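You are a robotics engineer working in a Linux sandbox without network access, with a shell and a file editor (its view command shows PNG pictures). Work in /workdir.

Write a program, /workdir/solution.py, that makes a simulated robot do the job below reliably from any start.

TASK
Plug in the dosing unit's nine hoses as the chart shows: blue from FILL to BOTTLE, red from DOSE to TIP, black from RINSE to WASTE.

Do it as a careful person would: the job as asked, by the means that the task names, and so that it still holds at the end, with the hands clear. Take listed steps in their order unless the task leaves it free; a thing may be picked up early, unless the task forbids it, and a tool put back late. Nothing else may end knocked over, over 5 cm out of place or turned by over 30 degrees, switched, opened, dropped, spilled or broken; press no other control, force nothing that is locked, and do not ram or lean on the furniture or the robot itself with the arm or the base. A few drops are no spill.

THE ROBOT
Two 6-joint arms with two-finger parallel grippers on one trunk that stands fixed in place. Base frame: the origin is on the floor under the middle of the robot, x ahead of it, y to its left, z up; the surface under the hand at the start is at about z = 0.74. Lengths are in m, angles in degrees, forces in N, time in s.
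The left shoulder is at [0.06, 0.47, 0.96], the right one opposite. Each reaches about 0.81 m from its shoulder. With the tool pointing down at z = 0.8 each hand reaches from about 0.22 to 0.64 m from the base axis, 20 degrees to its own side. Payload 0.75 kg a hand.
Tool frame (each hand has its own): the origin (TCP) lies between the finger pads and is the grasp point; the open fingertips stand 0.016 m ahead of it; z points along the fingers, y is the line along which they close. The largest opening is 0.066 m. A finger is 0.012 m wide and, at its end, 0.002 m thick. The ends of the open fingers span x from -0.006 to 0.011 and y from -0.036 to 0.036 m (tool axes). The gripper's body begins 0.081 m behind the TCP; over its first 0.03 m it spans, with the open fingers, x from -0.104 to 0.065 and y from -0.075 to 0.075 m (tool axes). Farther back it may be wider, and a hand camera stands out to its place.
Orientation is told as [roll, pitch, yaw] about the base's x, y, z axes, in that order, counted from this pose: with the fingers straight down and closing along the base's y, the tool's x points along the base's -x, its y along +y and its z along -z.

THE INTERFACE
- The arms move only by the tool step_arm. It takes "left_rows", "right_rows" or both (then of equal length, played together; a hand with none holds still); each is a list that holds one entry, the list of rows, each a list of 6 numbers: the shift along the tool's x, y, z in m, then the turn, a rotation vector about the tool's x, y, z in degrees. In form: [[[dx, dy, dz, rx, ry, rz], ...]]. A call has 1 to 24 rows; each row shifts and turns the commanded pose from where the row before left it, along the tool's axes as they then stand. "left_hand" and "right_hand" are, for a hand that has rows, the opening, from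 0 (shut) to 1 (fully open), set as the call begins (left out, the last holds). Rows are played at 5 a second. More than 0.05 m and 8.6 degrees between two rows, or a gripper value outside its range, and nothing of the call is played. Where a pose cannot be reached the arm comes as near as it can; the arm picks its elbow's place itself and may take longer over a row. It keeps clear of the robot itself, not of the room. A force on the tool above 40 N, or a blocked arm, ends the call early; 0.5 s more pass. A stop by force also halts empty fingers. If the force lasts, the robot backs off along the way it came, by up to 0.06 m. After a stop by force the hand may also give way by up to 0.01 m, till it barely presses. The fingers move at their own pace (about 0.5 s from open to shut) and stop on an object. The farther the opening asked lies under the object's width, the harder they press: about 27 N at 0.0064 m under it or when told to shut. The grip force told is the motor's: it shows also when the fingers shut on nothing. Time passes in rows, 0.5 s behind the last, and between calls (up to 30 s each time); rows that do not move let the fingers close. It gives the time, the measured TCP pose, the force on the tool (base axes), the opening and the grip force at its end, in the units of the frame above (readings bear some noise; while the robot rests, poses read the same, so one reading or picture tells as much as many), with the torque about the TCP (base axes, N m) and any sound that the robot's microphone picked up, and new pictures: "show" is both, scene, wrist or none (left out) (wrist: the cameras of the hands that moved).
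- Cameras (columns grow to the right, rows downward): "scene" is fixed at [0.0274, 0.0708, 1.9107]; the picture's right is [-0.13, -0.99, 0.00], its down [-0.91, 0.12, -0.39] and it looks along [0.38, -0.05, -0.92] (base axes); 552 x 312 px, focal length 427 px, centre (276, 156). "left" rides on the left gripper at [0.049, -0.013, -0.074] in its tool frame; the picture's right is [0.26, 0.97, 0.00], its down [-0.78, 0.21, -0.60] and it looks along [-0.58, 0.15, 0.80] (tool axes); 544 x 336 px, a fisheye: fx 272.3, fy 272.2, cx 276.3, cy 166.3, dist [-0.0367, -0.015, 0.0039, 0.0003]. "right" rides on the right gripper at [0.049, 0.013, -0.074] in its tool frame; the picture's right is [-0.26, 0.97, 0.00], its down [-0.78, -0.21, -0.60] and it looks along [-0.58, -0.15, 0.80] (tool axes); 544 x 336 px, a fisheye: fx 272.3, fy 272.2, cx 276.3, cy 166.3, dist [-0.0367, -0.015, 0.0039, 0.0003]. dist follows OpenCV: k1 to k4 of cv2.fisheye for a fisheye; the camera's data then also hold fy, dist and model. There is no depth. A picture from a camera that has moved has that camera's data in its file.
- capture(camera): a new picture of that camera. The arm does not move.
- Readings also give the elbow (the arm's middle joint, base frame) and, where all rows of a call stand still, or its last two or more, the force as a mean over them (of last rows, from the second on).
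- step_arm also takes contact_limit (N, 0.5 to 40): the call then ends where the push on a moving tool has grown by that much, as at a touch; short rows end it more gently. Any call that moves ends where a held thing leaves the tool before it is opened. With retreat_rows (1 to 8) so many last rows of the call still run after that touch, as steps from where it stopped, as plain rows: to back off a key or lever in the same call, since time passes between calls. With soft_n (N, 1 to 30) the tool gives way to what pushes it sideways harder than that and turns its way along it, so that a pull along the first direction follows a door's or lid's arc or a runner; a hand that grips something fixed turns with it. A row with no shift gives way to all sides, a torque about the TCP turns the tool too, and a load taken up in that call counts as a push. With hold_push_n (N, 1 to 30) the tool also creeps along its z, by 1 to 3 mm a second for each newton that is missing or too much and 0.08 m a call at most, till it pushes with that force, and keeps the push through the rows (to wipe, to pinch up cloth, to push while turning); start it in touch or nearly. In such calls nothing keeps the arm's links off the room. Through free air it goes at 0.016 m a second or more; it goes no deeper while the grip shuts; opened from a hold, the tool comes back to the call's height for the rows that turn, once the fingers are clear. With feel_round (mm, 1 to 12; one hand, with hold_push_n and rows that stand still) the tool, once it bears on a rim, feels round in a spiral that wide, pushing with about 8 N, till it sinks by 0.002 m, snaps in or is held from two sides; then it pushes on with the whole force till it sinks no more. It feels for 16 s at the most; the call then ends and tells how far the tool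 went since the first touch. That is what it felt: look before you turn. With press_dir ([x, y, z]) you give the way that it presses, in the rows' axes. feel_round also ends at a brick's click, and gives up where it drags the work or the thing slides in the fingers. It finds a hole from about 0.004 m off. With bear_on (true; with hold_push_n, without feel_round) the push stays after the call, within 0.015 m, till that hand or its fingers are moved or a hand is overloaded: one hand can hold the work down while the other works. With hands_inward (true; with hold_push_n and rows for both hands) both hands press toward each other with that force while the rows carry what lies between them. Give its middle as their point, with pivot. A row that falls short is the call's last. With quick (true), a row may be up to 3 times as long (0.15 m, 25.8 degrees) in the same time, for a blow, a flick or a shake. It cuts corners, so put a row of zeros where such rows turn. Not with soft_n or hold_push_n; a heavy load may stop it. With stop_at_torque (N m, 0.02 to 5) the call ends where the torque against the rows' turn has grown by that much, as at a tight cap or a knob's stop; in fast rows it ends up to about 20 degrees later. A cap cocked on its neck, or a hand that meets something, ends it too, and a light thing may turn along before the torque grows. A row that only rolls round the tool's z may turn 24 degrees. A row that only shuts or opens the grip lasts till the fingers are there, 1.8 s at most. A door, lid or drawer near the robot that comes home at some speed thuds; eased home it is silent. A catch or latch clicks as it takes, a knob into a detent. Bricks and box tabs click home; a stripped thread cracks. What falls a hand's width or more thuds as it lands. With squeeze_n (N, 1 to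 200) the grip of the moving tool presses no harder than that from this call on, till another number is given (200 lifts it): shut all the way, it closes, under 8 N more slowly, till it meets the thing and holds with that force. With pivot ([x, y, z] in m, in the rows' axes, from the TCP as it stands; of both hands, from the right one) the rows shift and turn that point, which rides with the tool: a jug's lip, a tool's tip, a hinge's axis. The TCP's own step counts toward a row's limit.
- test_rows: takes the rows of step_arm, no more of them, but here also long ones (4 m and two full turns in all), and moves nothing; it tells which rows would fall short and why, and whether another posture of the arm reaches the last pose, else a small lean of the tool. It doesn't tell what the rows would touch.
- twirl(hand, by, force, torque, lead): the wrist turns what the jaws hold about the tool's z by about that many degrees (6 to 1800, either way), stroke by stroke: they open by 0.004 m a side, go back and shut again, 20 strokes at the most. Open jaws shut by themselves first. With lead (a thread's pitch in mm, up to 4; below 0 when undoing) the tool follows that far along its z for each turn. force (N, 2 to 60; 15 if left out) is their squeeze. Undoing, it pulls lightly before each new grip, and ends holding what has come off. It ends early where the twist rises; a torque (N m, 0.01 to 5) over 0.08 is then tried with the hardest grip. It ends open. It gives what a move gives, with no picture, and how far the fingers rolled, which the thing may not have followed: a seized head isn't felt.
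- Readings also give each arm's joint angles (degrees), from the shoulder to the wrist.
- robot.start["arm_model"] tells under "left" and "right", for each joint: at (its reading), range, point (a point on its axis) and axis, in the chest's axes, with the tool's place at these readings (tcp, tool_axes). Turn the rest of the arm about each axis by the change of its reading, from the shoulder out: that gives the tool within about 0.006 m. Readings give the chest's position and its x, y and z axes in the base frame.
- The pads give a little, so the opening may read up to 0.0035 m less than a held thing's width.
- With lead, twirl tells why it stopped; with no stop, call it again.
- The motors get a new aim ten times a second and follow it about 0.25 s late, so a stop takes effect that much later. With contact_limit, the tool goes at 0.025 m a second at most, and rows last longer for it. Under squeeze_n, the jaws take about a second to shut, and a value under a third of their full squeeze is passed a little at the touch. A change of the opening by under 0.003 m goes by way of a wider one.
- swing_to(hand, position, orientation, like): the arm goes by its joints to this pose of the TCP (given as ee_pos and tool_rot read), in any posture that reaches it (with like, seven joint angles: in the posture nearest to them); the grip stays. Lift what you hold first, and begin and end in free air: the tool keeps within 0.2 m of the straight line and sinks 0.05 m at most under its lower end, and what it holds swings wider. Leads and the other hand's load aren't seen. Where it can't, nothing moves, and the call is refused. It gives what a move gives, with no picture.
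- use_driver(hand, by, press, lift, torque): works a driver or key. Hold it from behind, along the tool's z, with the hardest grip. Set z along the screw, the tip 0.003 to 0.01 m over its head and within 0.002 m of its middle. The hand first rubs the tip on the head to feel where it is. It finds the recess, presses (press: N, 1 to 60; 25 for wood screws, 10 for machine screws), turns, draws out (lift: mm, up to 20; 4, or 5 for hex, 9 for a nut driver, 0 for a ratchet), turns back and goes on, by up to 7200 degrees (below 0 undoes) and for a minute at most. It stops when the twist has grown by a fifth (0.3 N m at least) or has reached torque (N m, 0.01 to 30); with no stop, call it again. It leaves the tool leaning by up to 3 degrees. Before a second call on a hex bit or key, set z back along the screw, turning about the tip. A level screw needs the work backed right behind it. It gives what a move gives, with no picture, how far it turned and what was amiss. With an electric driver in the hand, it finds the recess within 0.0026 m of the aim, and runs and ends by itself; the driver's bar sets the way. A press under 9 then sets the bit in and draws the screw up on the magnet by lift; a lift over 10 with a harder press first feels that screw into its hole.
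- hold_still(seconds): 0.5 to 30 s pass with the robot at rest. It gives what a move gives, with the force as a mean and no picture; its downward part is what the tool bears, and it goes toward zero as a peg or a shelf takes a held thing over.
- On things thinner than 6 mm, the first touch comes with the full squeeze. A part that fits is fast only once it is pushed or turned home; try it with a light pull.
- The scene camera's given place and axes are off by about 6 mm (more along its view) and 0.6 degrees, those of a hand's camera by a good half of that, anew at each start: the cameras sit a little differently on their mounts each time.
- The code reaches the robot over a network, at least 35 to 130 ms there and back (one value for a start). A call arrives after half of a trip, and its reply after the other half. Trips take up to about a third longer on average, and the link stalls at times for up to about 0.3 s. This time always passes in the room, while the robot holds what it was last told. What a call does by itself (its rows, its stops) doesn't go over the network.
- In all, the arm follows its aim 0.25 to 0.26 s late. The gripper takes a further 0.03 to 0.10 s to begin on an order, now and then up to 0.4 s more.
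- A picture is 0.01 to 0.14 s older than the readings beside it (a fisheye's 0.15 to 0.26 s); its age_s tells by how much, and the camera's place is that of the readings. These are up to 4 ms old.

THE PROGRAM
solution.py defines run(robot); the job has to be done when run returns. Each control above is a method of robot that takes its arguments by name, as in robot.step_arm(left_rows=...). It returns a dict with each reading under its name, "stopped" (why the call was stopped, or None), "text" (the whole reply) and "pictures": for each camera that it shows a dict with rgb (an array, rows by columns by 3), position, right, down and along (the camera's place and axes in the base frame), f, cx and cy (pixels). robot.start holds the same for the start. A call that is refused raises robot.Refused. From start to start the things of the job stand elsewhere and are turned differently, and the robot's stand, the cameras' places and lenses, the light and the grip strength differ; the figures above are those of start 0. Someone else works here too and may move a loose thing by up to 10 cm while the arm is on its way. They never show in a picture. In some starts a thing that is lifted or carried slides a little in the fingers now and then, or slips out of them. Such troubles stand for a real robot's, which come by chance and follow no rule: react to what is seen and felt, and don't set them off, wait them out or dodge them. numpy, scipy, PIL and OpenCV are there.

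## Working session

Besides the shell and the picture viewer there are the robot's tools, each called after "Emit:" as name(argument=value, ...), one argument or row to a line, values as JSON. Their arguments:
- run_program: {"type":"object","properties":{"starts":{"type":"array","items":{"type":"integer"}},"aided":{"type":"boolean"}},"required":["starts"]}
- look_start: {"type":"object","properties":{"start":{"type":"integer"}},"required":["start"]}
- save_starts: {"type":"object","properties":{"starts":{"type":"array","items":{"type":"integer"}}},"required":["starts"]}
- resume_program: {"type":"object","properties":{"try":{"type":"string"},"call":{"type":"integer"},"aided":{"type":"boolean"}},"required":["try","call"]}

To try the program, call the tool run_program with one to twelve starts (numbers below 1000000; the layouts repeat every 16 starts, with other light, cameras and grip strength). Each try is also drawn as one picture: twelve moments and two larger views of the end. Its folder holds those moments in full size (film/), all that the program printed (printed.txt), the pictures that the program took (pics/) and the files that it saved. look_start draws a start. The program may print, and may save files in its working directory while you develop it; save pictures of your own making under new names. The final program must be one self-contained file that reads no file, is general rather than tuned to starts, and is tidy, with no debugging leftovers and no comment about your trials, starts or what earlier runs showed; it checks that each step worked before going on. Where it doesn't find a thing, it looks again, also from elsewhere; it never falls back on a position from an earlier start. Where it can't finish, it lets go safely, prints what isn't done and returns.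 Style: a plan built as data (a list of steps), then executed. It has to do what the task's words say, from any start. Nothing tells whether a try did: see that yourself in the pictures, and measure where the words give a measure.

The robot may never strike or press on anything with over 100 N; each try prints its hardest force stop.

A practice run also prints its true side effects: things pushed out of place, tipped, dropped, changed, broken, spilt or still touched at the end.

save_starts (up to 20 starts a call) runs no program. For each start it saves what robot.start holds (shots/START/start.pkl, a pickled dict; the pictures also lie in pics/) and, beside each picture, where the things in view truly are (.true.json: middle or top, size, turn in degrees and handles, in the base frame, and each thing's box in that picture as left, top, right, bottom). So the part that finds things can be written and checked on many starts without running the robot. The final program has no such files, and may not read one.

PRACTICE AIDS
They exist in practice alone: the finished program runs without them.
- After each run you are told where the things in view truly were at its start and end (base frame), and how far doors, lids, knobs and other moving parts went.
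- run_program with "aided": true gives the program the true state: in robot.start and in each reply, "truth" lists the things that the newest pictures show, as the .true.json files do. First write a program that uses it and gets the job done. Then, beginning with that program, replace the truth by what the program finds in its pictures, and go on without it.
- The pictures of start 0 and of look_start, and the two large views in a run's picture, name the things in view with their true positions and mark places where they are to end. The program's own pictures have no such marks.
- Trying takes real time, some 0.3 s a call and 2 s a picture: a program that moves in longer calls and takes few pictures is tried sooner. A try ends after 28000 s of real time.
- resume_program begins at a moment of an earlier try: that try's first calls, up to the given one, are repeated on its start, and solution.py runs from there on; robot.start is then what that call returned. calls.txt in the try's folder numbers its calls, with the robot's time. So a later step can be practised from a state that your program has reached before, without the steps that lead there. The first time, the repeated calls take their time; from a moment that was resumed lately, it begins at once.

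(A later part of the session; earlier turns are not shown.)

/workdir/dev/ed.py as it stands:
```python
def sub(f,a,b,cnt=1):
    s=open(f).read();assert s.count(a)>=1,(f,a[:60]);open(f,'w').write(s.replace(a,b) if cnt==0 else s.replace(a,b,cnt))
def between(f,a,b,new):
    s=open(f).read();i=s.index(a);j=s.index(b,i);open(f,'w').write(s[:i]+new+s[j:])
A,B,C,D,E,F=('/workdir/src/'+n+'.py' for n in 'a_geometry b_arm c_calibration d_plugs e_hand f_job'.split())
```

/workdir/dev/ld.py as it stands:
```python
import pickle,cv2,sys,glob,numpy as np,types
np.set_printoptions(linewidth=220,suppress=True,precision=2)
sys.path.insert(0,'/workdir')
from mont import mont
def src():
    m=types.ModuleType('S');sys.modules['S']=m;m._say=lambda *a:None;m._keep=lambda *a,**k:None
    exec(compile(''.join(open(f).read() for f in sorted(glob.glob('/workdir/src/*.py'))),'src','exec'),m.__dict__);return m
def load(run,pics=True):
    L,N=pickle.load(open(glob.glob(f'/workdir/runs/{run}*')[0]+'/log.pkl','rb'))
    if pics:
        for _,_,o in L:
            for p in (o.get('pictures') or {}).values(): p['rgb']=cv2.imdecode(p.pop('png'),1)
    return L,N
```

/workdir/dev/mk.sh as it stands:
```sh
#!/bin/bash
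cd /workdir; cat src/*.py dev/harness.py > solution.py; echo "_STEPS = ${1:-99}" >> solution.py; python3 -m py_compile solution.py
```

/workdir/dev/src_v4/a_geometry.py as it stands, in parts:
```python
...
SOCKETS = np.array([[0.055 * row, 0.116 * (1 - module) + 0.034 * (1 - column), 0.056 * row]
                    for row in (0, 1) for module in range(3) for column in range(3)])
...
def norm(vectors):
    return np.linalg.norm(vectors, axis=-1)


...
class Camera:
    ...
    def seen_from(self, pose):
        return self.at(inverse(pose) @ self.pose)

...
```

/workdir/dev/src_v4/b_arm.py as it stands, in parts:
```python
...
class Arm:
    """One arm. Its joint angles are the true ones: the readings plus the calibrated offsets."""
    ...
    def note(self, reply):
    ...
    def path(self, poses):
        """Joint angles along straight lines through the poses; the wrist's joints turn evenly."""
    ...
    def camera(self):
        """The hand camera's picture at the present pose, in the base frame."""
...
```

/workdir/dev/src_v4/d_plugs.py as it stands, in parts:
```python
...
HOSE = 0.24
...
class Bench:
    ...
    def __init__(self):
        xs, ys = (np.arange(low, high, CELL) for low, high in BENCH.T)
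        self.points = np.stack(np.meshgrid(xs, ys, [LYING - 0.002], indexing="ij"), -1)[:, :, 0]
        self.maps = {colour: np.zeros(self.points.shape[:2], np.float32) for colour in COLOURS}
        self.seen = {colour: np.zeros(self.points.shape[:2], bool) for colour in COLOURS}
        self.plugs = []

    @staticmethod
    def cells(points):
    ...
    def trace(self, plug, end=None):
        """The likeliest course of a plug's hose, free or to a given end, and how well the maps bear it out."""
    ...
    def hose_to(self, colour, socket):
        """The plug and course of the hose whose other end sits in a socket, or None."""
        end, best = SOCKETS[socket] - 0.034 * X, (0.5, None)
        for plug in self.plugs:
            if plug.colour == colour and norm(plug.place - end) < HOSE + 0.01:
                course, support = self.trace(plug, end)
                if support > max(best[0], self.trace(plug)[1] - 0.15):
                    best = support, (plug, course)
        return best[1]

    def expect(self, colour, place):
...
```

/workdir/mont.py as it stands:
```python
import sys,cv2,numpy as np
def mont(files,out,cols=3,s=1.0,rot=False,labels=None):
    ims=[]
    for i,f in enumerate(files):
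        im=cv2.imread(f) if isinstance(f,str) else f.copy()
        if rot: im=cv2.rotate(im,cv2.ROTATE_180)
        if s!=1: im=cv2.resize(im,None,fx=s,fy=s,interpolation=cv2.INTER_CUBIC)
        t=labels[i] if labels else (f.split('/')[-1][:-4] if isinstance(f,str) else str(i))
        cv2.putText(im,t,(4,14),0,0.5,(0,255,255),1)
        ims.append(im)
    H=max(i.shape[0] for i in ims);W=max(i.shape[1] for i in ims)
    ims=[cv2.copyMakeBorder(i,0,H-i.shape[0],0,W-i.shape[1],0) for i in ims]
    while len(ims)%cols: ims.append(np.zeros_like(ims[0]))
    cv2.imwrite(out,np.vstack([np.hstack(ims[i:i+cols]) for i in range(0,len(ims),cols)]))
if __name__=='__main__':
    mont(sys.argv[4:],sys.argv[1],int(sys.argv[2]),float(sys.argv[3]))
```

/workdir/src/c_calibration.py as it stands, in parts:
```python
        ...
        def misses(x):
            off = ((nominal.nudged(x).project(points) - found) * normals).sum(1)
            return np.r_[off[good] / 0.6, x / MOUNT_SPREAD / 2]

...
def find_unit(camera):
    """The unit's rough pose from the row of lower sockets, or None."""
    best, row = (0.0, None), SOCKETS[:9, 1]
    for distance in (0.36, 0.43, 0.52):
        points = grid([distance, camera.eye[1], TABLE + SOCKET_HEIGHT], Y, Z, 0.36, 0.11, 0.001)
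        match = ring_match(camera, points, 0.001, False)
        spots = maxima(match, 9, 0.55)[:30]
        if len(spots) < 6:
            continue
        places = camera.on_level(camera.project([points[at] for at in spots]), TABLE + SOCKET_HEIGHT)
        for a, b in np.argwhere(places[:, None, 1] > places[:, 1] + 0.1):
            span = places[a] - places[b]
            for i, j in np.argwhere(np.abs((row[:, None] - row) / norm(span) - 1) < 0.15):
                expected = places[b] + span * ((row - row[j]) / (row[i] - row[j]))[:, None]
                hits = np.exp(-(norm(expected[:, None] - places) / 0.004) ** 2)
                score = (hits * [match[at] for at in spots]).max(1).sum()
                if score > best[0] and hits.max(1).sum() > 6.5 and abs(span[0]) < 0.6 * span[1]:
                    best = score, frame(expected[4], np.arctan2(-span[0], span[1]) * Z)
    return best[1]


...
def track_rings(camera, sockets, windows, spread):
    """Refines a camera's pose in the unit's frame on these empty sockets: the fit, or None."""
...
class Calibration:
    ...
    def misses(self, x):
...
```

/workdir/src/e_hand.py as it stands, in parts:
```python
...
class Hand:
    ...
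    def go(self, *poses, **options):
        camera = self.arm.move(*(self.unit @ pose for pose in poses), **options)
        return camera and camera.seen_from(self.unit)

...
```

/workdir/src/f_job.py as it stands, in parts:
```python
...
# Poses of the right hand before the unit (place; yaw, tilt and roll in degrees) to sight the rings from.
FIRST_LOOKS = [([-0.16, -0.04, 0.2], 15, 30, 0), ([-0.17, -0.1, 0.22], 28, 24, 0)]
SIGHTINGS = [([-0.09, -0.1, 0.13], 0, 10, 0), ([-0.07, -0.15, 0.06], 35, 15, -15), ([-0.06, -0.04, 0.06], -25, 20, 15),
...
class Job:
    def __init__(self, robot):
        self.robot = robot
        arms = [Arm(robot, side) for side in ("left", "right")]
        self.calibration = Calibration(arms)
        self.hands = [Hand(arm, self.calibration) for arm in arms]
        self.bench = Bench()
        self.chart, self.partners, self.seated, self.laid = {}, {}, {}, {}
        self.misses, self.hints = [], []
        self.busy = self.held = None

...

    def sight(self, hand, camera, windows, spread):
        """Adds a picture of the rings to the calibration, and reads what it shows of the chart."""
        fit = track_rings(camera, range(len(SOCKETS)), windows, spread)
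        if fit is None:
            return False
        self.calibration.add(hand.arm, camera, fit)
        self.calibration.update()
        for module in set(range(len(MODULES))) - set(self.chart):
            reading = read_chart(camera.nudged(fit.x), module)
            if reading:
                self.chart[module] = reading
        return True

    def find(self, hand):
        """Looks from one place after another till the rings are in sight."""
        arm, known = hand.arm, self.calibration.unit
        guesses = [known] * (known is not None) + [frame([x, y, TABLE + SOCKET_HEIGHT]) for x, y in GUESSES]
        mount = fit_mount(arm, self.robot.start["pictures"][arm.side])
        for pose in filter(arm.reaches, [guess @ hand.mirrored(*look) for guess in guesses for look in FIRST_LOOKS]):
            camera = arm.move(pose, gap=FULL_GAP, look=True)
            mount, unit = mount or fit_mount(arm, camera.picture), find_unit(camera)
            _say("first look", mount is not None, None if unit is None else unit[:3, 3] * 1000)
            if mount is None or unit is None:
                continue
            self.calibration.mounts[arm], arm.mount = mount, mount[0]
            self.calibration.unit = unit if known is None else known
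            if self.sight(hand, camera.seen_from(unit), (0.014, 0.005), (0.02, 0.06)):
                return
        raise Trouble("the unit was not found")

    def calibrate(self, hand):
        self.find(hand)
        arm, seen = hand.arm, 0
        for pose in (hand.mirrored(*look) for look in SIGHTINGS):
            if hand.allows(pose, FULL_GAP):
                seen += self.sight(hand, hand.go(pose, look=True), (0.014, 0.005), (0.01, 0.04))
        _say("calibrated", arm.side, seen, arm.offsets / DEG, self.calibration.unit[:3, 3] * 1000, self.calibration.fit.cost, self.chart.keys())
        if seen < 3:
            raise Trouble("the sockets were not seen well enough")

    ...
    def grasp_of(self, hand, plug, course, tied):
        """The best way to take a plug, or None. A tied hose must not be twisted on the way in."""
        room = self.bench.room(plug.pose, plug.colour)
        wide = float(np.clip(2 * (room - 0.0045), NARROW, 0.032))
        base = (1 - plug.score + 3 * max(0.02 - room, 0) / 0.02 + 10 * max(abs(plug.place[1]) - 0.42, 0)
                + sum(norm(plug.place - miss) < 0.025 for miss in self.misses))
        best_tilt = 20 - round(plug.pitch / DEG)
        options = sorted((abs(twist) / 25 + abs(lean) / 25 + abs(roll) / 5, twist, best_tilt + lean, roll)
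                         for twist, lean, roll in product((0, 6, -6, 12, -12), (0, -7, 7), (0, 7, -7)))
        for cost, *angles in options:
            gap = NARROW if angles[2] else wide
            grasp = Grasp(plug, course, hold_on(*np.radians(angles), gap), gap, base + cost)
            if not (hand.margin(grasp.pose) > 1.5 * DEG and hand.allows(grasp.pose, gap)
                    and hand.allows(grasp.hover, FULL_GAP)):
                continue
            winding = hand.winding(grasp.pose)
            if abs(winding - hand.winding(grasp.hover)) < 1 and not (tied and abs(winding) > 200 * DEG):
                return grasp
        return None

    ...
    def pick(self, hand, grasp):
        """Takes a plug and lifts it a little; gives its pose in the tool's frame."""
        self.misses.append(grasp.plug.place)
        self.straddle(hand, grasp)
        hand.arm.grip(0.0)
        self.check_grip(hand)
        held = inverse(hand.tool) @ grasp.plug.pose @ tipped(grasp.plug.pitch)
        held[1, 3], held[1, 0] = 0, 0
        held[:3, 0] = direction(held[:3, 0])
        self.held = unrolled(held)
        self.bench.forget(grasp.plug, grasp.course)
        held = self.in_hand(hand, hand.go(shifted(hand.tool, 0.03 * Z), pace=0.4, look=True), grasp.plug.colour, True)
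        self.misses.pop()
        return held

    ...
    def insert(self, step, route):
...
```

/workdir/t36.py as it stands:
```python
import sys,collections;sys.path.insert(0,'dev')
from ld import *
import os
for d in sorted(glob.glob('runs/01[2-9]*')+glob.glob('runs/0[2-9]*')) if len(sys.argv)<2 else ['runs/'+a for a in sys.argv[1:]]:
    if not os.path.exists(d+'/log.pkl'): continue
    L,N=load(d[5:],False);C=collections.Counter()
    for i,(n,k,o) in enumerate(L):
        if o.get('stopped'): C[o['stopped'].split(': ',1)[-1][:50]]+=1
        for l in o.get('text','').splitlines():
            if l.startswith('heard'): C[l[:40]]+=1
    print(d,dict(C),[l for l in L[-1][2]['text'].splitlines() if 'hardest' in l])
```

View /workdir/v/a.png

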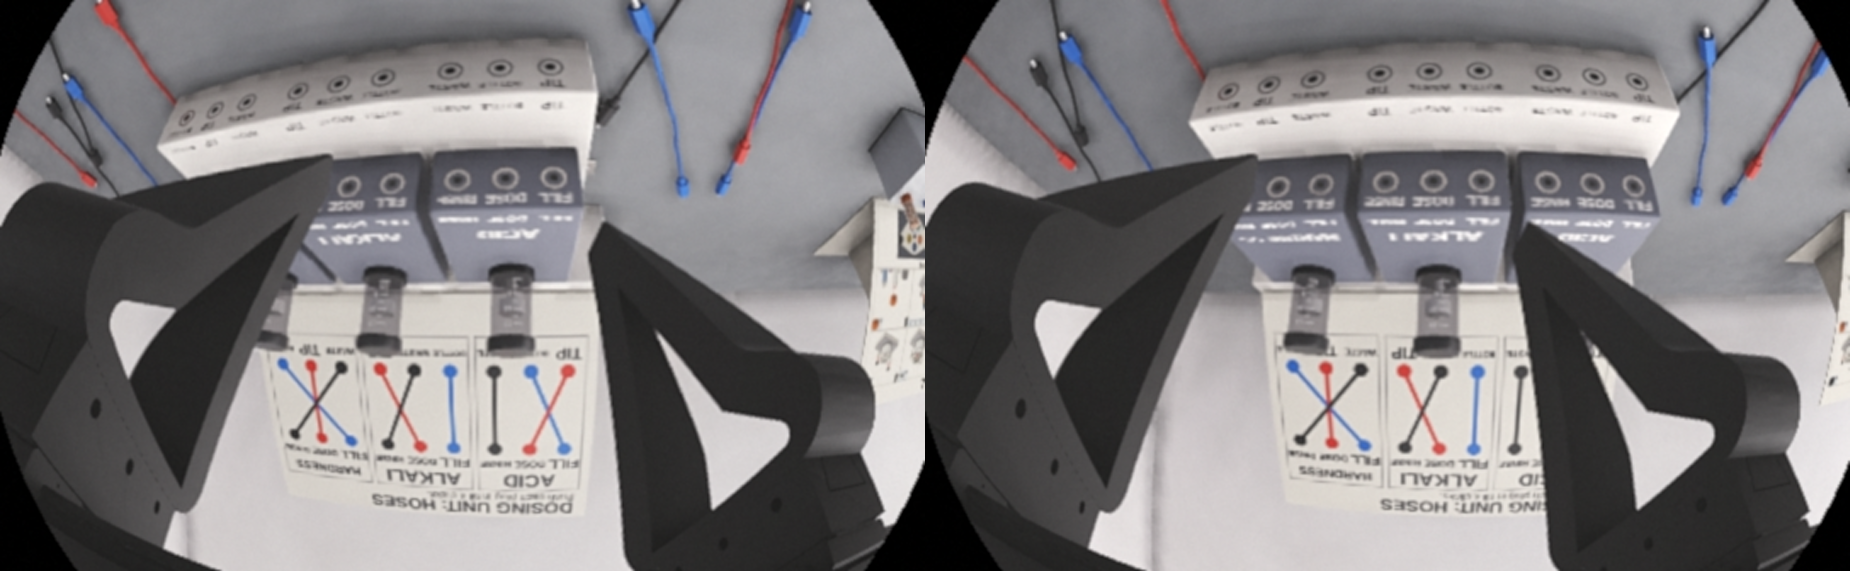

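```bash
cd /workdir && sed -i 's|hits = np.exp(-(norm(expected\[:, None\] - places) / 0.004) \*\* 2)|hits = np.exp(-(norm(expected[:, None] - places) / 0.008) ** 2)|; s|/ norm(span) - 1) < 0.15)|/ norm(span) - 1) < 0.2)|' src/c_calibration.py && sed -i 's|(\[-0.17, -0.1, 0.22\], 28, 24, 0)|([-0.14, -0.09, 0.22], 25, 30, 0)|' src/f_job.py && cat > t43.py <<'E'
import sys,re; sys.path.insert(0,'dev')
from ld import *
S=src()
for run in sorted(glob.glob('runs/01[5678]_*')):
    L,N=load(run[5:]+'',False) if False else pickle.load(open(run+'/log.pkl','rb'))
    def pic(c,side):
        p=L[c][2]['pictures'][side]
        if 'png' in p: p['rgb']=cv2.imdecode(p.pop('png'),1)
    class R: start=L[0][2]
    out=[]
    for side in ('left','right'):
        pic(0,side); arm=S.Arm(R,side)
        cs=[c for c in range(1,len(L)) if side in (L[c][2].get('pictures') or {})][:4]
        for c in cs:
            pic(c,side); arm.note(L[c][2]); cam=arm.camera(); u=S.find_unit(cam)
            ok=u is not None and S.track_rings(cam.seen_from(u),range(18),(0.014,0.005),(0.02,0.06))
            out.append('-' if u is None else '%d,%d:%s'%(u[0,3]*1000,u[1,3]*1000,len(ok.fun) if ok else 'X'))
        out.append('|')
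    print(run[5:],' '.join(out))
E
python3 t43.py
```

```text
015_start1 424,-62:106 423,-66:262 - - | 432,-46:290 - - - |
015_start3 417,-69:126 419,-72:278 - - | 428,-87:237 421,-84:278 - - |
016_start4 439,-121:102 435,-103:293 - - | 409,-93:315 417,-84:295 - - |
016_start6 - 465,-64:X 478,-76:43 472,-69:270 | - - 494,-78:54 - |
017_start10 412,-60:120 - - - | 431,-76:313 435,-77:295 - - |
017_start7 427,-70:119 429,-72:276 - - | 419,-75:273 419,-73:268 - - |
017_start8 416,-60:95 412,-56:X - | |
017_start9 427,-118:83 424,-122:296 - - | |
018_start11 426,-66:206 425,-70:271 - 485,-42:X | 416,-80:395 423,-71:296 - - |
018_start12 414,-81:256 - 398,-85:398 - | 410,-90:368 - - - |
018_start13 423,-80:246 - - - | 418,-94:216 - - - |
018_start14 417,-63:273 422,-70:296 - 423,-68:415 | 419,-66:326 - - - |
018_start15 417,-76:282 426,-80:294 - - | 429,-68:306 419,-72:286 - - |
018_start17 421,-63:267 422,-68:262 - - | 429,-52:341 - - - |
018_start8 427,-68:151 - - - | 397,-78:200 - - - |
018_start9 421,-114:207 424,-122:291 - 426,-118:412 | 456,-125:290 431,-137:269 - - |
```

```bash
cd /workdir && cat > e1.py <<'E'
import sys; sys.path.insert(0,'dev')
from ed import *
sub(F,'''    def sight(self, hand, camera, windows, spread):
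        """Adds a picture of the rings to the calibration, and reads what it shows of the chart."""
        fit = track_rings(camera, range(len(SOCKETS)), windows, spread)
        if fit is None:
''','''    def sight(self, hand, camera, spread, least):
        """Adds a picture with so many points on rings to the calibration, and reads what it shows of the chart."""
        fit = track_rings(camera, range(len(SOCKETS)), (0.014, 0.005), spread)
        if fit is None or len(fit.fun) < least:
''')
sub(F,'camera.seen_from(unit), (0.014, 0.005), (0.02, 0.06))','camera.seen_from(unit), (0.02, 0.06), 80)')
sub(F,'hand.go(pose, look=True), (0.014, 0.005), (0.01, 0.04))','hand.go(pose, look=True), (0.01, 0.04), 20)')
E
python3 e1.py; awk -F'[][ ]' '$2>=112 && $2<=150' runs/017_start10/dbg.txt | cut -c1-200; cat shp.py
```

```text
[112 235.3]     push 3.0 [1.84 0.07 0.67] [-0.14  0.19 -0.09] [-11.5  -8.9   3.8] 13.0 0
[113 236.1]     push 3.0 [2.85 0.16 0.46] [-0.08  0.18  0.1 ] [-10.6  -9.3   3.6] 13.0 0
[114 236.9]     push 3.0 [3.03 0.31 0.31] [-0.05  0.28  0.2 ] [-11.6  -9.2   5. ] 13.0 0
[115 237.7]     push 4.5 [3.34 0.31 0.51] [-0.05  0.28  0.2 ] [-11.6  -7.9   5. ] 13.0 0
[116 238.5]     push 6.0 [4.27 0.42 0.3 ] [0.03 0.09 0.1 ] [-13.6  -5.8   4.6] 13.0 0
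[117 239.3]     push 7.5 [4.77 0.48 0.3 ] [-0.    0.1  -0.28] [-17.2 -10.1   3.4] 13.0 0
[118 240.1]     push 9.0 [7.92 0.02 0.44] [ 0.12 -0.19 -0.29] [-12.3  -2.6   0.1] 13.0 1
[119 240.9]     push 9.0 [8.41 0.28 0.29] [ 0.21 -0.08 -0.29] [-20.3 -11.5   3.5] 13.0 1
[122 245.7]   seated ['heard: snap']
[122 245.7] ===== black hose into ALKALI WASTE right
[122 245.7] hover [ -21.57 -378.77  -28.  ] 162.64 pitch 0.0 cost 0.25 gap 32.0
[125 258.6]   relocate [3.11 1.16 1.22] [-2.77  6.61  3.59] 0.23
[127 261.7]     touch 0.0 [ 1.5 -0.8  3.7]
[128 262.5]     touch -1.4 [ 0.7 -0.5  2.9]
[129 263.3]     touch -2.61 [ 1.  -0.2  3. ]
[130 264.1]     touch -3.01 [ 0.8 -0.5  7.4]
[131 265.1]   down -1.66 [0.43 0.69 0.  ] [-0.3  0.4 -0.3]
[132 266.4] TROUBLE the right hand does not hold a plug
[138 280.6] hover [ 143.4  -391.67  -28.  ] -2.19 pitch 0.49 cost 0.17 gap 32.0
[140 287.9]   relocate [ 0.77  0.26 -0.  ] [-0.8   1.99 -0.23] 0.42
[141 289.1]     touch 0.0 [-0.7  0.1  3. ]
[142 289.8]     touch -2.01 [-1.  -0.4  3. ]
[143 290.6]     touch -4.31 [-1.5  0.   2.9]
[144 291.4]     touch -5.01 [-0.9  0.3  2.8]
[145 292.2]     touch -6.61 [-1.1  0.4  3.1]
[146 293.0]     touch -7.11 [-3.   0.9  6.2]
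[147 293.8]     touch -7.01 [-4.5 -0.1  8.9]
[148 294.7]   down -1.84 [ 0.35 -0.09  0.  ] [2.8 0.2 0.1]
[150 298.5]   held [ 1.15 -0.03 11.58] off [-0.14 -0.03 -0.19 -0.99 -0.5  -0.13] scores 0.39 0.4  13.0
[150 298.5] landing 1.91 64.0 [-106.72 -192.15  -28.  ]
import sys;sys.path.insert(0,'dev')
from ld import *
L,N=load(sys.argv[1]);ims=[];lab=[]
for c in sys.argv[4:]:
    for k,p in (L[int(c)][2].get('pictures') or {}).items():
        ims.append(np.uint8(255*(p['rgb'][...,::-1]/255.)**.8));lab.append(c+k[0])
mont(ims,'v/a.png',int(sys.argv[2]),float(sys.argv[3]),labels=lab)
```

```bash
cd /workdir && python3 - <<'E'
import sys;sys.path.insert(0,'dev')
from ld import *
L,N=load('017_start10',False)
for c in range(124,139):
    o=L[c][2]; print(c,o.get('time'),o.get('right_finger_gap'),o.get('right_finger_force'),o.get('right_ee_pos'),o.get('stopped'),[l for l in o['text'].splitlines() if 'heard' in l],list((o.get('pictures') or {}).keys()))
E
python3 shp.py 017_start10 2 1.5 124 125 138 139
```

```text
124 255.2 0.0655 0.1 [0.4421, -0.4656, 0.8256] None [] ['right']
125 258.6 0.0317 0.2 [0.4089, -0.4537, 0.7754] None [] ['right']
126 259.8 0.0317 0.0 [0.4048, -0.4529, 0.7759] None [] []
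127 261.7 0.0317 0.0 [0.4024, -0.4536, 0.7609] None [] []
128 262.5 0.0317 0.1 [0.4018, -0.4536, 0.7595] None [] []
129 263.3 0.0317 0.1 [0.402, -0.4534, 0.7583] None [] []
130 264.1 0.0317 0.1 [0.4019, -0.4534, 0.7579] None [] []
131 265.1 0.0317 0.0 [0.402, -0.4534, 0.7579] None [] []
132 266.4 0.0031 28.8 [0.4021, -0.4538, 0.758] None [] []
133 267.4 0.0031 28.8 [0.4023, -0.4538, 0.7581] None [] []
134 268.4 0.0031 28.9 [0.4025, -0.4538, 0.7582] None [] []
135 269.8 0.026 0.1 [0.4029, -0.4537, 0.7584] None [] []
136 272.2 0.026 0.0 [0.4054, -0.4536, 0.8277] None [] []
137 276.2 0.066 0.1 [0.3859, -0.4451, 0.8973] None [] []
138 280.6 0.066 0.1 [0.3616, -0.4378, 0.9029] None [] ['right']
```

View /workdir/v/a.png

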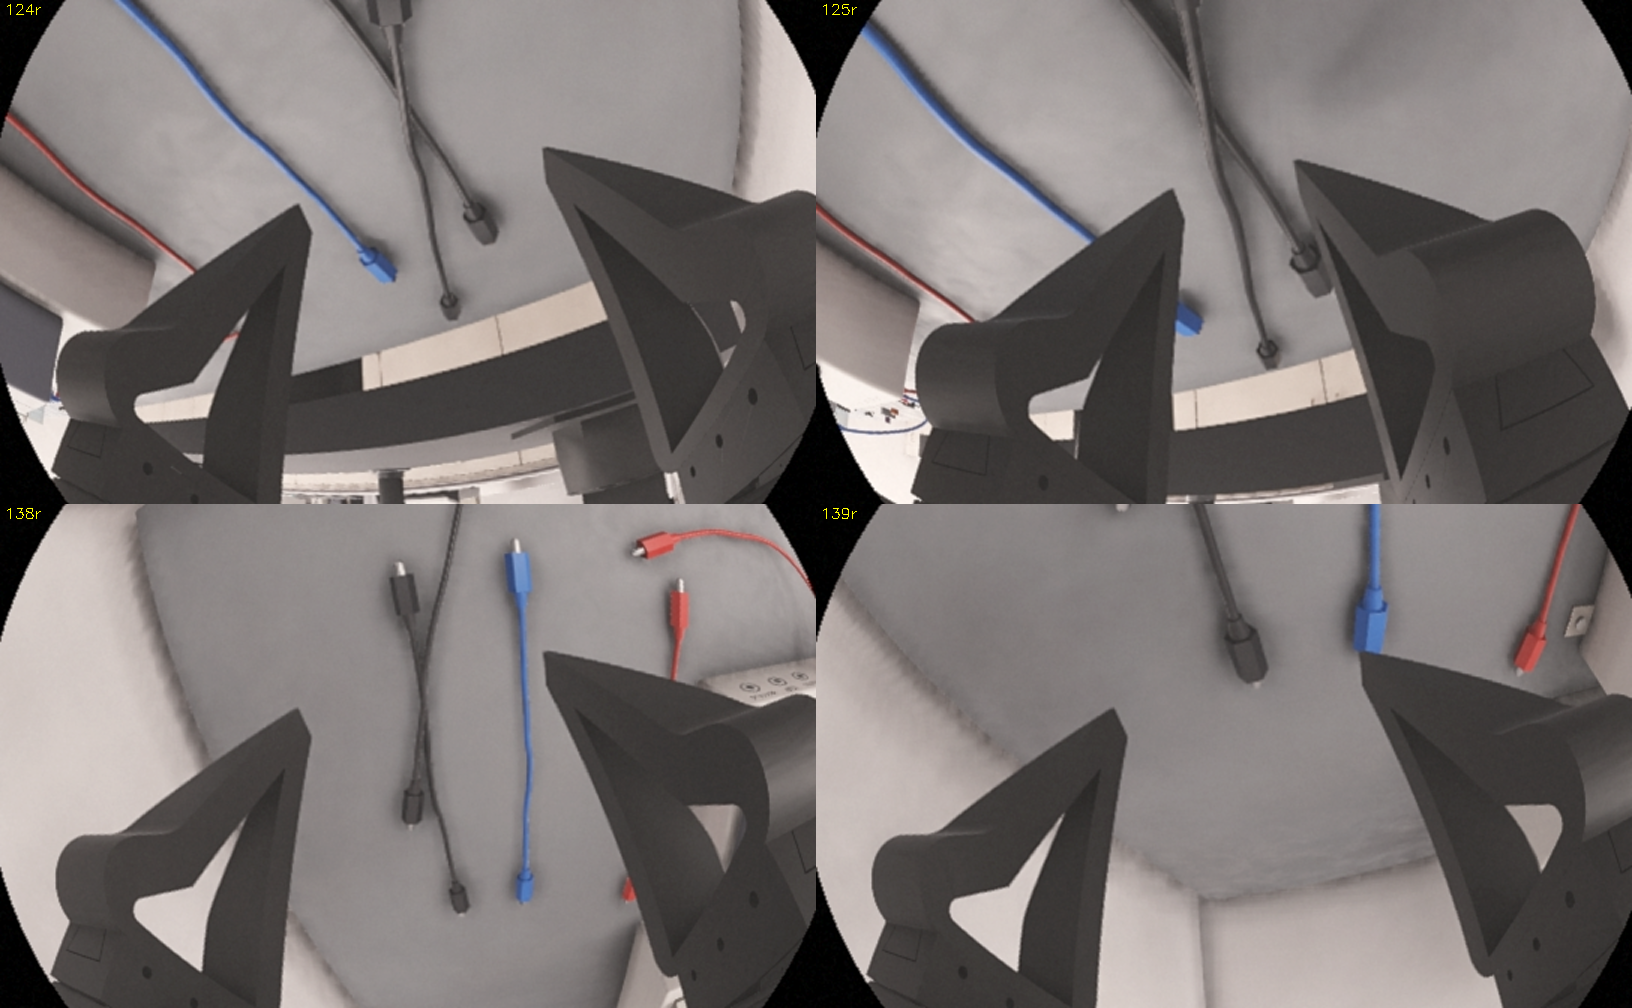

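```bash
cd /workdir && python3 t36.py 017_start10 017_start7; python3 - <<'E'
import sys;sys.path.insert(0,'dev')
from ld import *
L,N=load('017_start10',False)
for k,c,d in N:
    if k=='candidate' and d['colour']=='black' and np.linalg.norm(d['pose'][:2,3]-[-0.0216,-0.379])<0.03: print(c,'cand',d['pose'][:3,3]*1000,round(d['score'],2),d['thick'])
    if k=='look':
        for col,p,s in d['plugs']:
            if col=='black' and np.linalg.norm(p[:2,3]-[-0.0216,-0.379])<0.03: print(c,'  kept',p[:3,3]*1000,round(s,2),d['pose'][:3,3])
E
for r in runs/01[567]_*; do awk '/=====/{c=$4} /relocate/{printf "%s:%s ", c,$NF} END{print ""}' $r/dbg.txt | tr ' ' '\n' | grep -E "black" | sed 's/black://' | tr '\n' ' '; echo; done;  for r in runs/01[567]_*; do awk '/=====/{c=$4} /relocate/{printf "%s:%s ", c,$NF} END{print ""}' $r/dbg.txt | tr ' ' '\n' | grep -E "red|blue" | sed 's/.*://' | tr '\n' ' '; echo; done
```

```text
runs/017_start10 {'heard: snap': 18, 'heard: thud': 1} []
runs/017_start7 {'heard: snap': 18} []
22 cand [   3.11 -380.78  -28.  ] 0.44 0.68943167
22 cand [ -24.95 -372.86  -28.  ] 0.61 0.5329037
22   kept [ -26.41 -372.87  -28.  ] 0.61 [-0.21 -0.22  0.23]
23 cand [ -38.08 -370.16  -28.  ] 0.65 0.7717737
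23 cand [ -29.72 -372.3   -28.  ] 0.58 0.76721746
23   kept [ -39.32 -370.98  -28.  ] 0.65 [ 0.02 -0.23  0.23]
24 cand [ -22.76 -378.49  -28.  ] 0.51 0.66691935
24   kept [ -21.38 -379.6   -28.  ] 0.51 [ 0.02 -0.39  0.23]
25 cand [ -22.02 -377.67  -28.  ] 0.75 0.80553526
25   kept [ -21.57 -378.77  -28.  ] 0.75 [-0.21 -0.39  0.23]
28   kept [ -21.57 -378.77  -28.  ] 0.75 [-0.03  0.21  0.1 ]
60   kept [ -21.57 -378.77  -28.  ] 0.75 [-0.01  0.13  0.21]
61   kept [ -21.57 -378.77  -28.  ] 0.75 [-0.11  0.1   0.1 ]
89   kept [ -21.57 -378.77  -28.  ] 0.75 [ 0.05 -0.45  0.1 ]
124 cand [ -17.49 -381.09  -24.89] 0.45 0.8045827
124   kept [ -21.57 -378.77  -28.  ] 0.75 [ 0.08 -0.43  0.1 ]
138 cand [   0.87 -388.46  -28.  ] 0.43 0.7815567
0.66 0.7 0.69 0.8 0.63 0.73 0.7 
0.76 0.67 0.7 0.73 0.59 0.5 0.53 0.61 0.61 0.53 
0.44 0.27 0.46 0.31 0.44 0.42 
0.39 0.33 0.41 0.32 0.46 0.49 
0.23 0.42 0.31 0.46 0.39 0.42 0.46 
0.39 0.33 0.38 0.32 0.43 0.33 


0.79 0.72 0.83 0.66 0.82 0.87 0.68 0.67 0.88 0.85 0.75 0.73 
0.88 0.97 0.83 0.67 0.84 0.79 0.85 0.82 0.82 0.67 0.9 0.86 0.73 0.74 0.9 0.97 
0.56 0.54 0.54 0.48 0.55 0.56 0.41 0.5 0.55 0.56 0.54 0.53 0.5 
0.53 0.55 0.56 0.43 0.52 0.52 0.43 0.41 0.53 0.52 0.47 0.52 
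0.57 0.56 0.47 0.43 0.56 0.51 0.43 0.46 0.56 0.55 0.5 0.48 
0.55 0.53 0.54 0.43 0.53 0.49 0.42 0.44 0.52 0.53 0.54 0.52 
```

```bash
cd /workdir && python3 - <<'E'
import sys;sys.path.insert(0,'dev')
from ld import *
for r in sorted(glob.glob('runs/01[4567]_*')):
    L,N=load(r[5:],False)
    for c,(n,k,o) in enumerate(L):
        h=[l for l in o.get('text','').splitlines() if l.startswith('heard') and 'snap' not in l]
        if h: print(r,c,o['time'],h)
E
grep -n "=====" runs/017_start10/dbg.txt
```

```text
runs/017_start10 511 868.6 ['heard: thud']
3:[26 87.7] ===== blue hose into ALKALI BOTTLE left
33:[58 143.4] ===== blue hose into ALKALI FILL left
62:[88 194.4] ===== red hose into ALKALI TIP right
94:[122 245.7] ===== black hose into ALKALI WASTE right
137:[174 333.6] ===== red hose into ALKALI DOSE right
169:[205 377.0] ===== black hose into ALKALI RINSE right
201:[237 419.3] ===== blue hose into HARDNESS BOTTLE right
233:[271 475.6] ===== red hose into HARDNESS TIP right
263:[304 533.0] ===== black hose into HARDNESS WASTE right
295:[338 587.2] ===== blue hose into HARDNESS FILL right
324:[368 627.8] ===== red hose into HARDNESS DOSE right
356:[399 672.9] ===== black hose into HARDNESS RINSE right
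387:[431 718.7] ===== red hose into ACID TIP left
420:[466 776.8] ===== blue hose into ACID BOTTLE left
450:[499 837.1] ===== black hose into ACID WASTE left
483:[534 899.9] ===== black hose into ACID RINSE left
514:[565 948.3] ===== red hose into ACID DOSE left
545:[595 998.0] ===== blue hose into ACID FILL left
```

```bash
cd /workdir && sed -n 450,464p runs/017_start10/dbg.txt | cut -c1-200; python3 - <<'E'
import sys;sys.path.insert(0,'dev')
from ld import *
L,N=load('017_start10',False)
for c in range(508,516):
    o=L[c][2]; print(c,o.get('time'),o.get('left_finger_gap'),o.get('left_ee_pos'),o.get('left_tool_rot'),len(L[c][1].get('left_rows',[[]])[0]),list((o.get('pictures') or {}).keys()))
E
ls runs/017_start10/film
```

```text
[499 837.1] ===== black hose into ACID WASTE left
[499 837.1] hover [108.87 377.31 -28.  ] 25.69 pitch 0.0 cost 0.05 gap 32.0
[500 841.5] hover [-108.35  298.95  -28.  ] -170.8 pitch 0.2 cost 0.36 gap 32.0
[503 855.1]   relocate [ 0.25 -0.38  0.  ] [ 0.68  0.85 -0.48] 0.42
[504 857.2]     touch 0.0 [-6.1  3.8  4. ]
[505 858.0]     touch -1.6 [-4.6  4.2  3.3]
[506 858.8]     touch -2.5 [-5.6  4.3  5.5]
[507 859.6]     touch -2.5 [-7.   5.5  7.9]
[508 860.5]   down 1.08 [-1.1   4.36 -0.  ] [-4.4  3.1 -0.9]
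[510 864.3]   held [-1.17  0.02 12.89] off [ 0.11  0.02 -0.49 -0.25  0.33  0.14] scores 0.38 0.38  13.0
[510 864.3] landing 0.09 60.0 [-121.18  269.37  -28.  ]
[514 879.8]   align 85 [0.12 0.48 0.07]
[514 879.8]   held [-1.44  0.08 14.57] off [ 0.83  0.06 -1.48  0.28 -3.61 -0.04] scores 0.23 0.35 SLID 11.4
[515 882.3]   align 76 [0.17 0.37 0.1 ]
[515 882.3]   held [-1.62  0.02 14.79] off [ 0.24 -0.06 -0.17 -0.54  0.02 -0.05] scores 0.31 0.32  11.4
508 860.5 0.0325 [0.3158, 0.2222, 0.7594] [0.0, -19.4, -174.6] 2 []
509 861.9 0.013 [0.316, 0.222, 0.7595] [0.1, -19.4, -174.6] 3 []
510 864.3 0.013 [0.3188, 0.2189, 0.7907] [1.1, -18.7, -174.8] 9 ['left']
511 868.6 0.013 [0.3913, 0.2372, 1.028] [-1.1, -16.6, -163.6] 17 []
512 872.5 0.013 [0.3152, 0.1525, 1.0145] [1.0, -18.9, -80.2] 17 []
513 876.0 0.0114 [0.3346, 0.044, 0.8902] [1.0, -18.2, -54.7] 14 []
514 879.8 0.0114 [0.3789, 0.01, 0.7837] [2.2, -20.6, -2.9] 16 ['left']
515 882.3 0.0114 [0.3879, 0.0089, 0.7874] [1.6, -17.1, -2.6] 9 ['left']
00_0s.png
01_42s.png
02_85s.png
03_127s.png
04_183s.png
05_259s.png
06_362s.png
07_505s.png
08_696s.png
09_815s.png
10_952s.png
11_1058s.png
```

View /workdir/runs/017_start10/film.png

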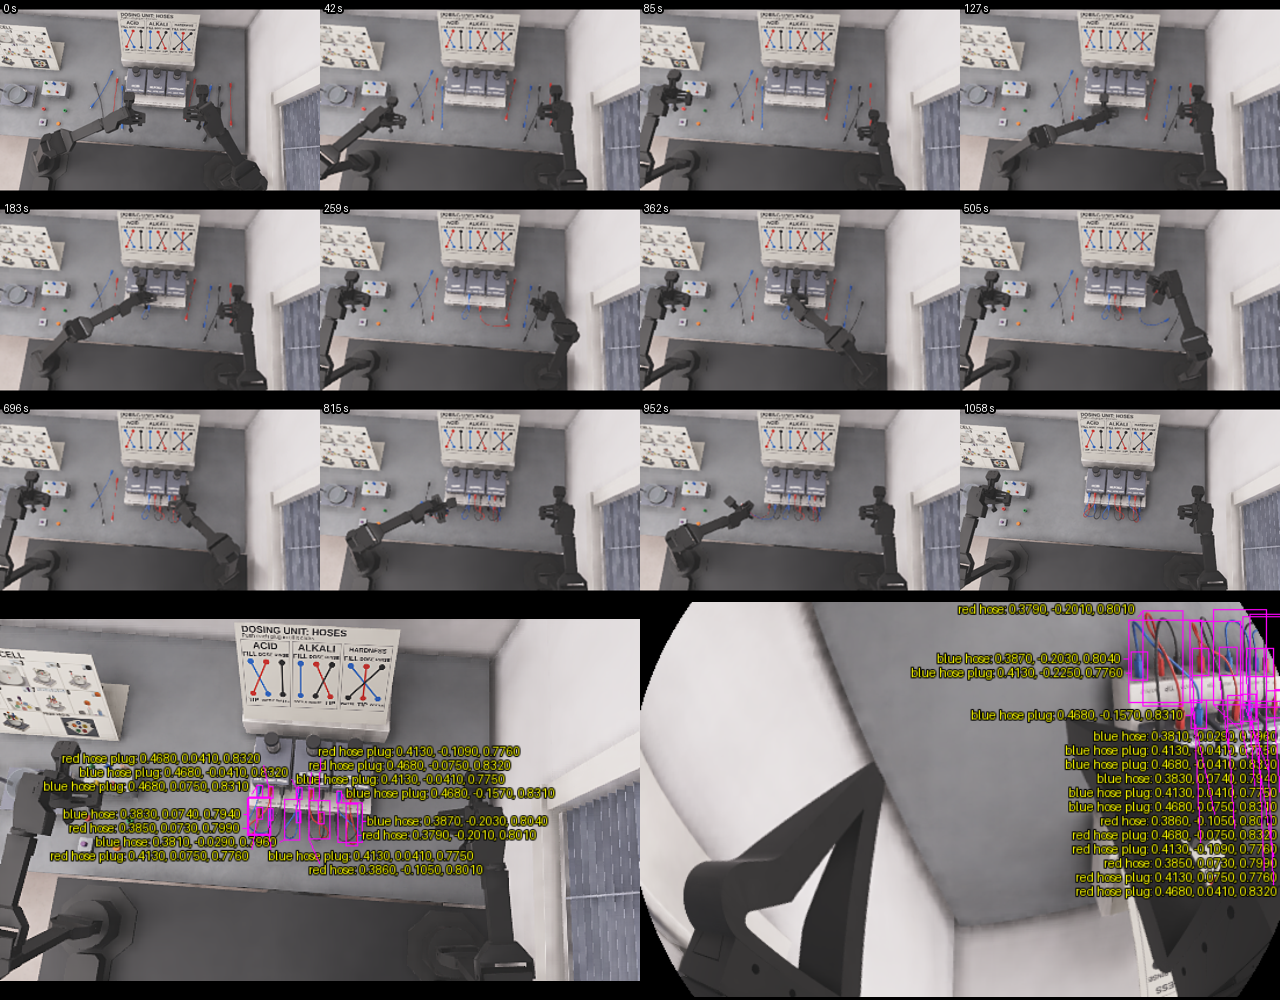

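```bash
cd /workdir && cat > e1.py <<'E'
import sys; sys.path.insert(0,'dev')
from ed import *
sub(D,'''        self.plugs = []

    @staticmethod''','''        self.plugs, self.misses = [], []

    @staticmethod''')
sub(D,'''        end, best = SOCKETS[socket] - 0.034 * X, (0.5, None)
        for plug in self.plugs:
            if plug.colour == colour and norm(plug.place - end) < HOSE + 0.01:
                course, support = self.trace(plug, end)
                if support > max(best[0], self.trace(plug)[1] - 0.15):
                    best = support, (plug, course)
        return best[1]
''','''        end, best = SOCKETS[socket] - 0.034 * X, (-np.inf, None)
        for plug in self.plugs:
            if plug.colour == colour and norm(plug.place - end) < HOSE + 0.01:
                course, support = self.trace(plug, end)
                score = support - 0.15 * self.doubt(plug)
                if score > best[0] and support > max(0.5, self.trace(plug)[1] - 0.15):
                    best = score, (plug, course)
        return best[1]

    def doubt(self, plug):
        """How often a grip at a plug's place has failed."""
        return sum(norm(plug.place - miss) < 0.025 for miss in self.misses)
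''')
sub(F,'''
                + sum(norm(plug.place - miss) < 0.025 for miss in self.misses))''','''
                + self.bench.doubt(plug))''')
sub(F,'self.misses, self.hints = [], []','self.hints = []')
sub(F,'self.misses.append','self.bench.misses.append')
sub(F,'self.misses.pop','self.bench.misses.pop')
E
python3 e1.py; python3 dev/names.py; dev/mk.sh
```

```text
undefined {} {}
unused []
```

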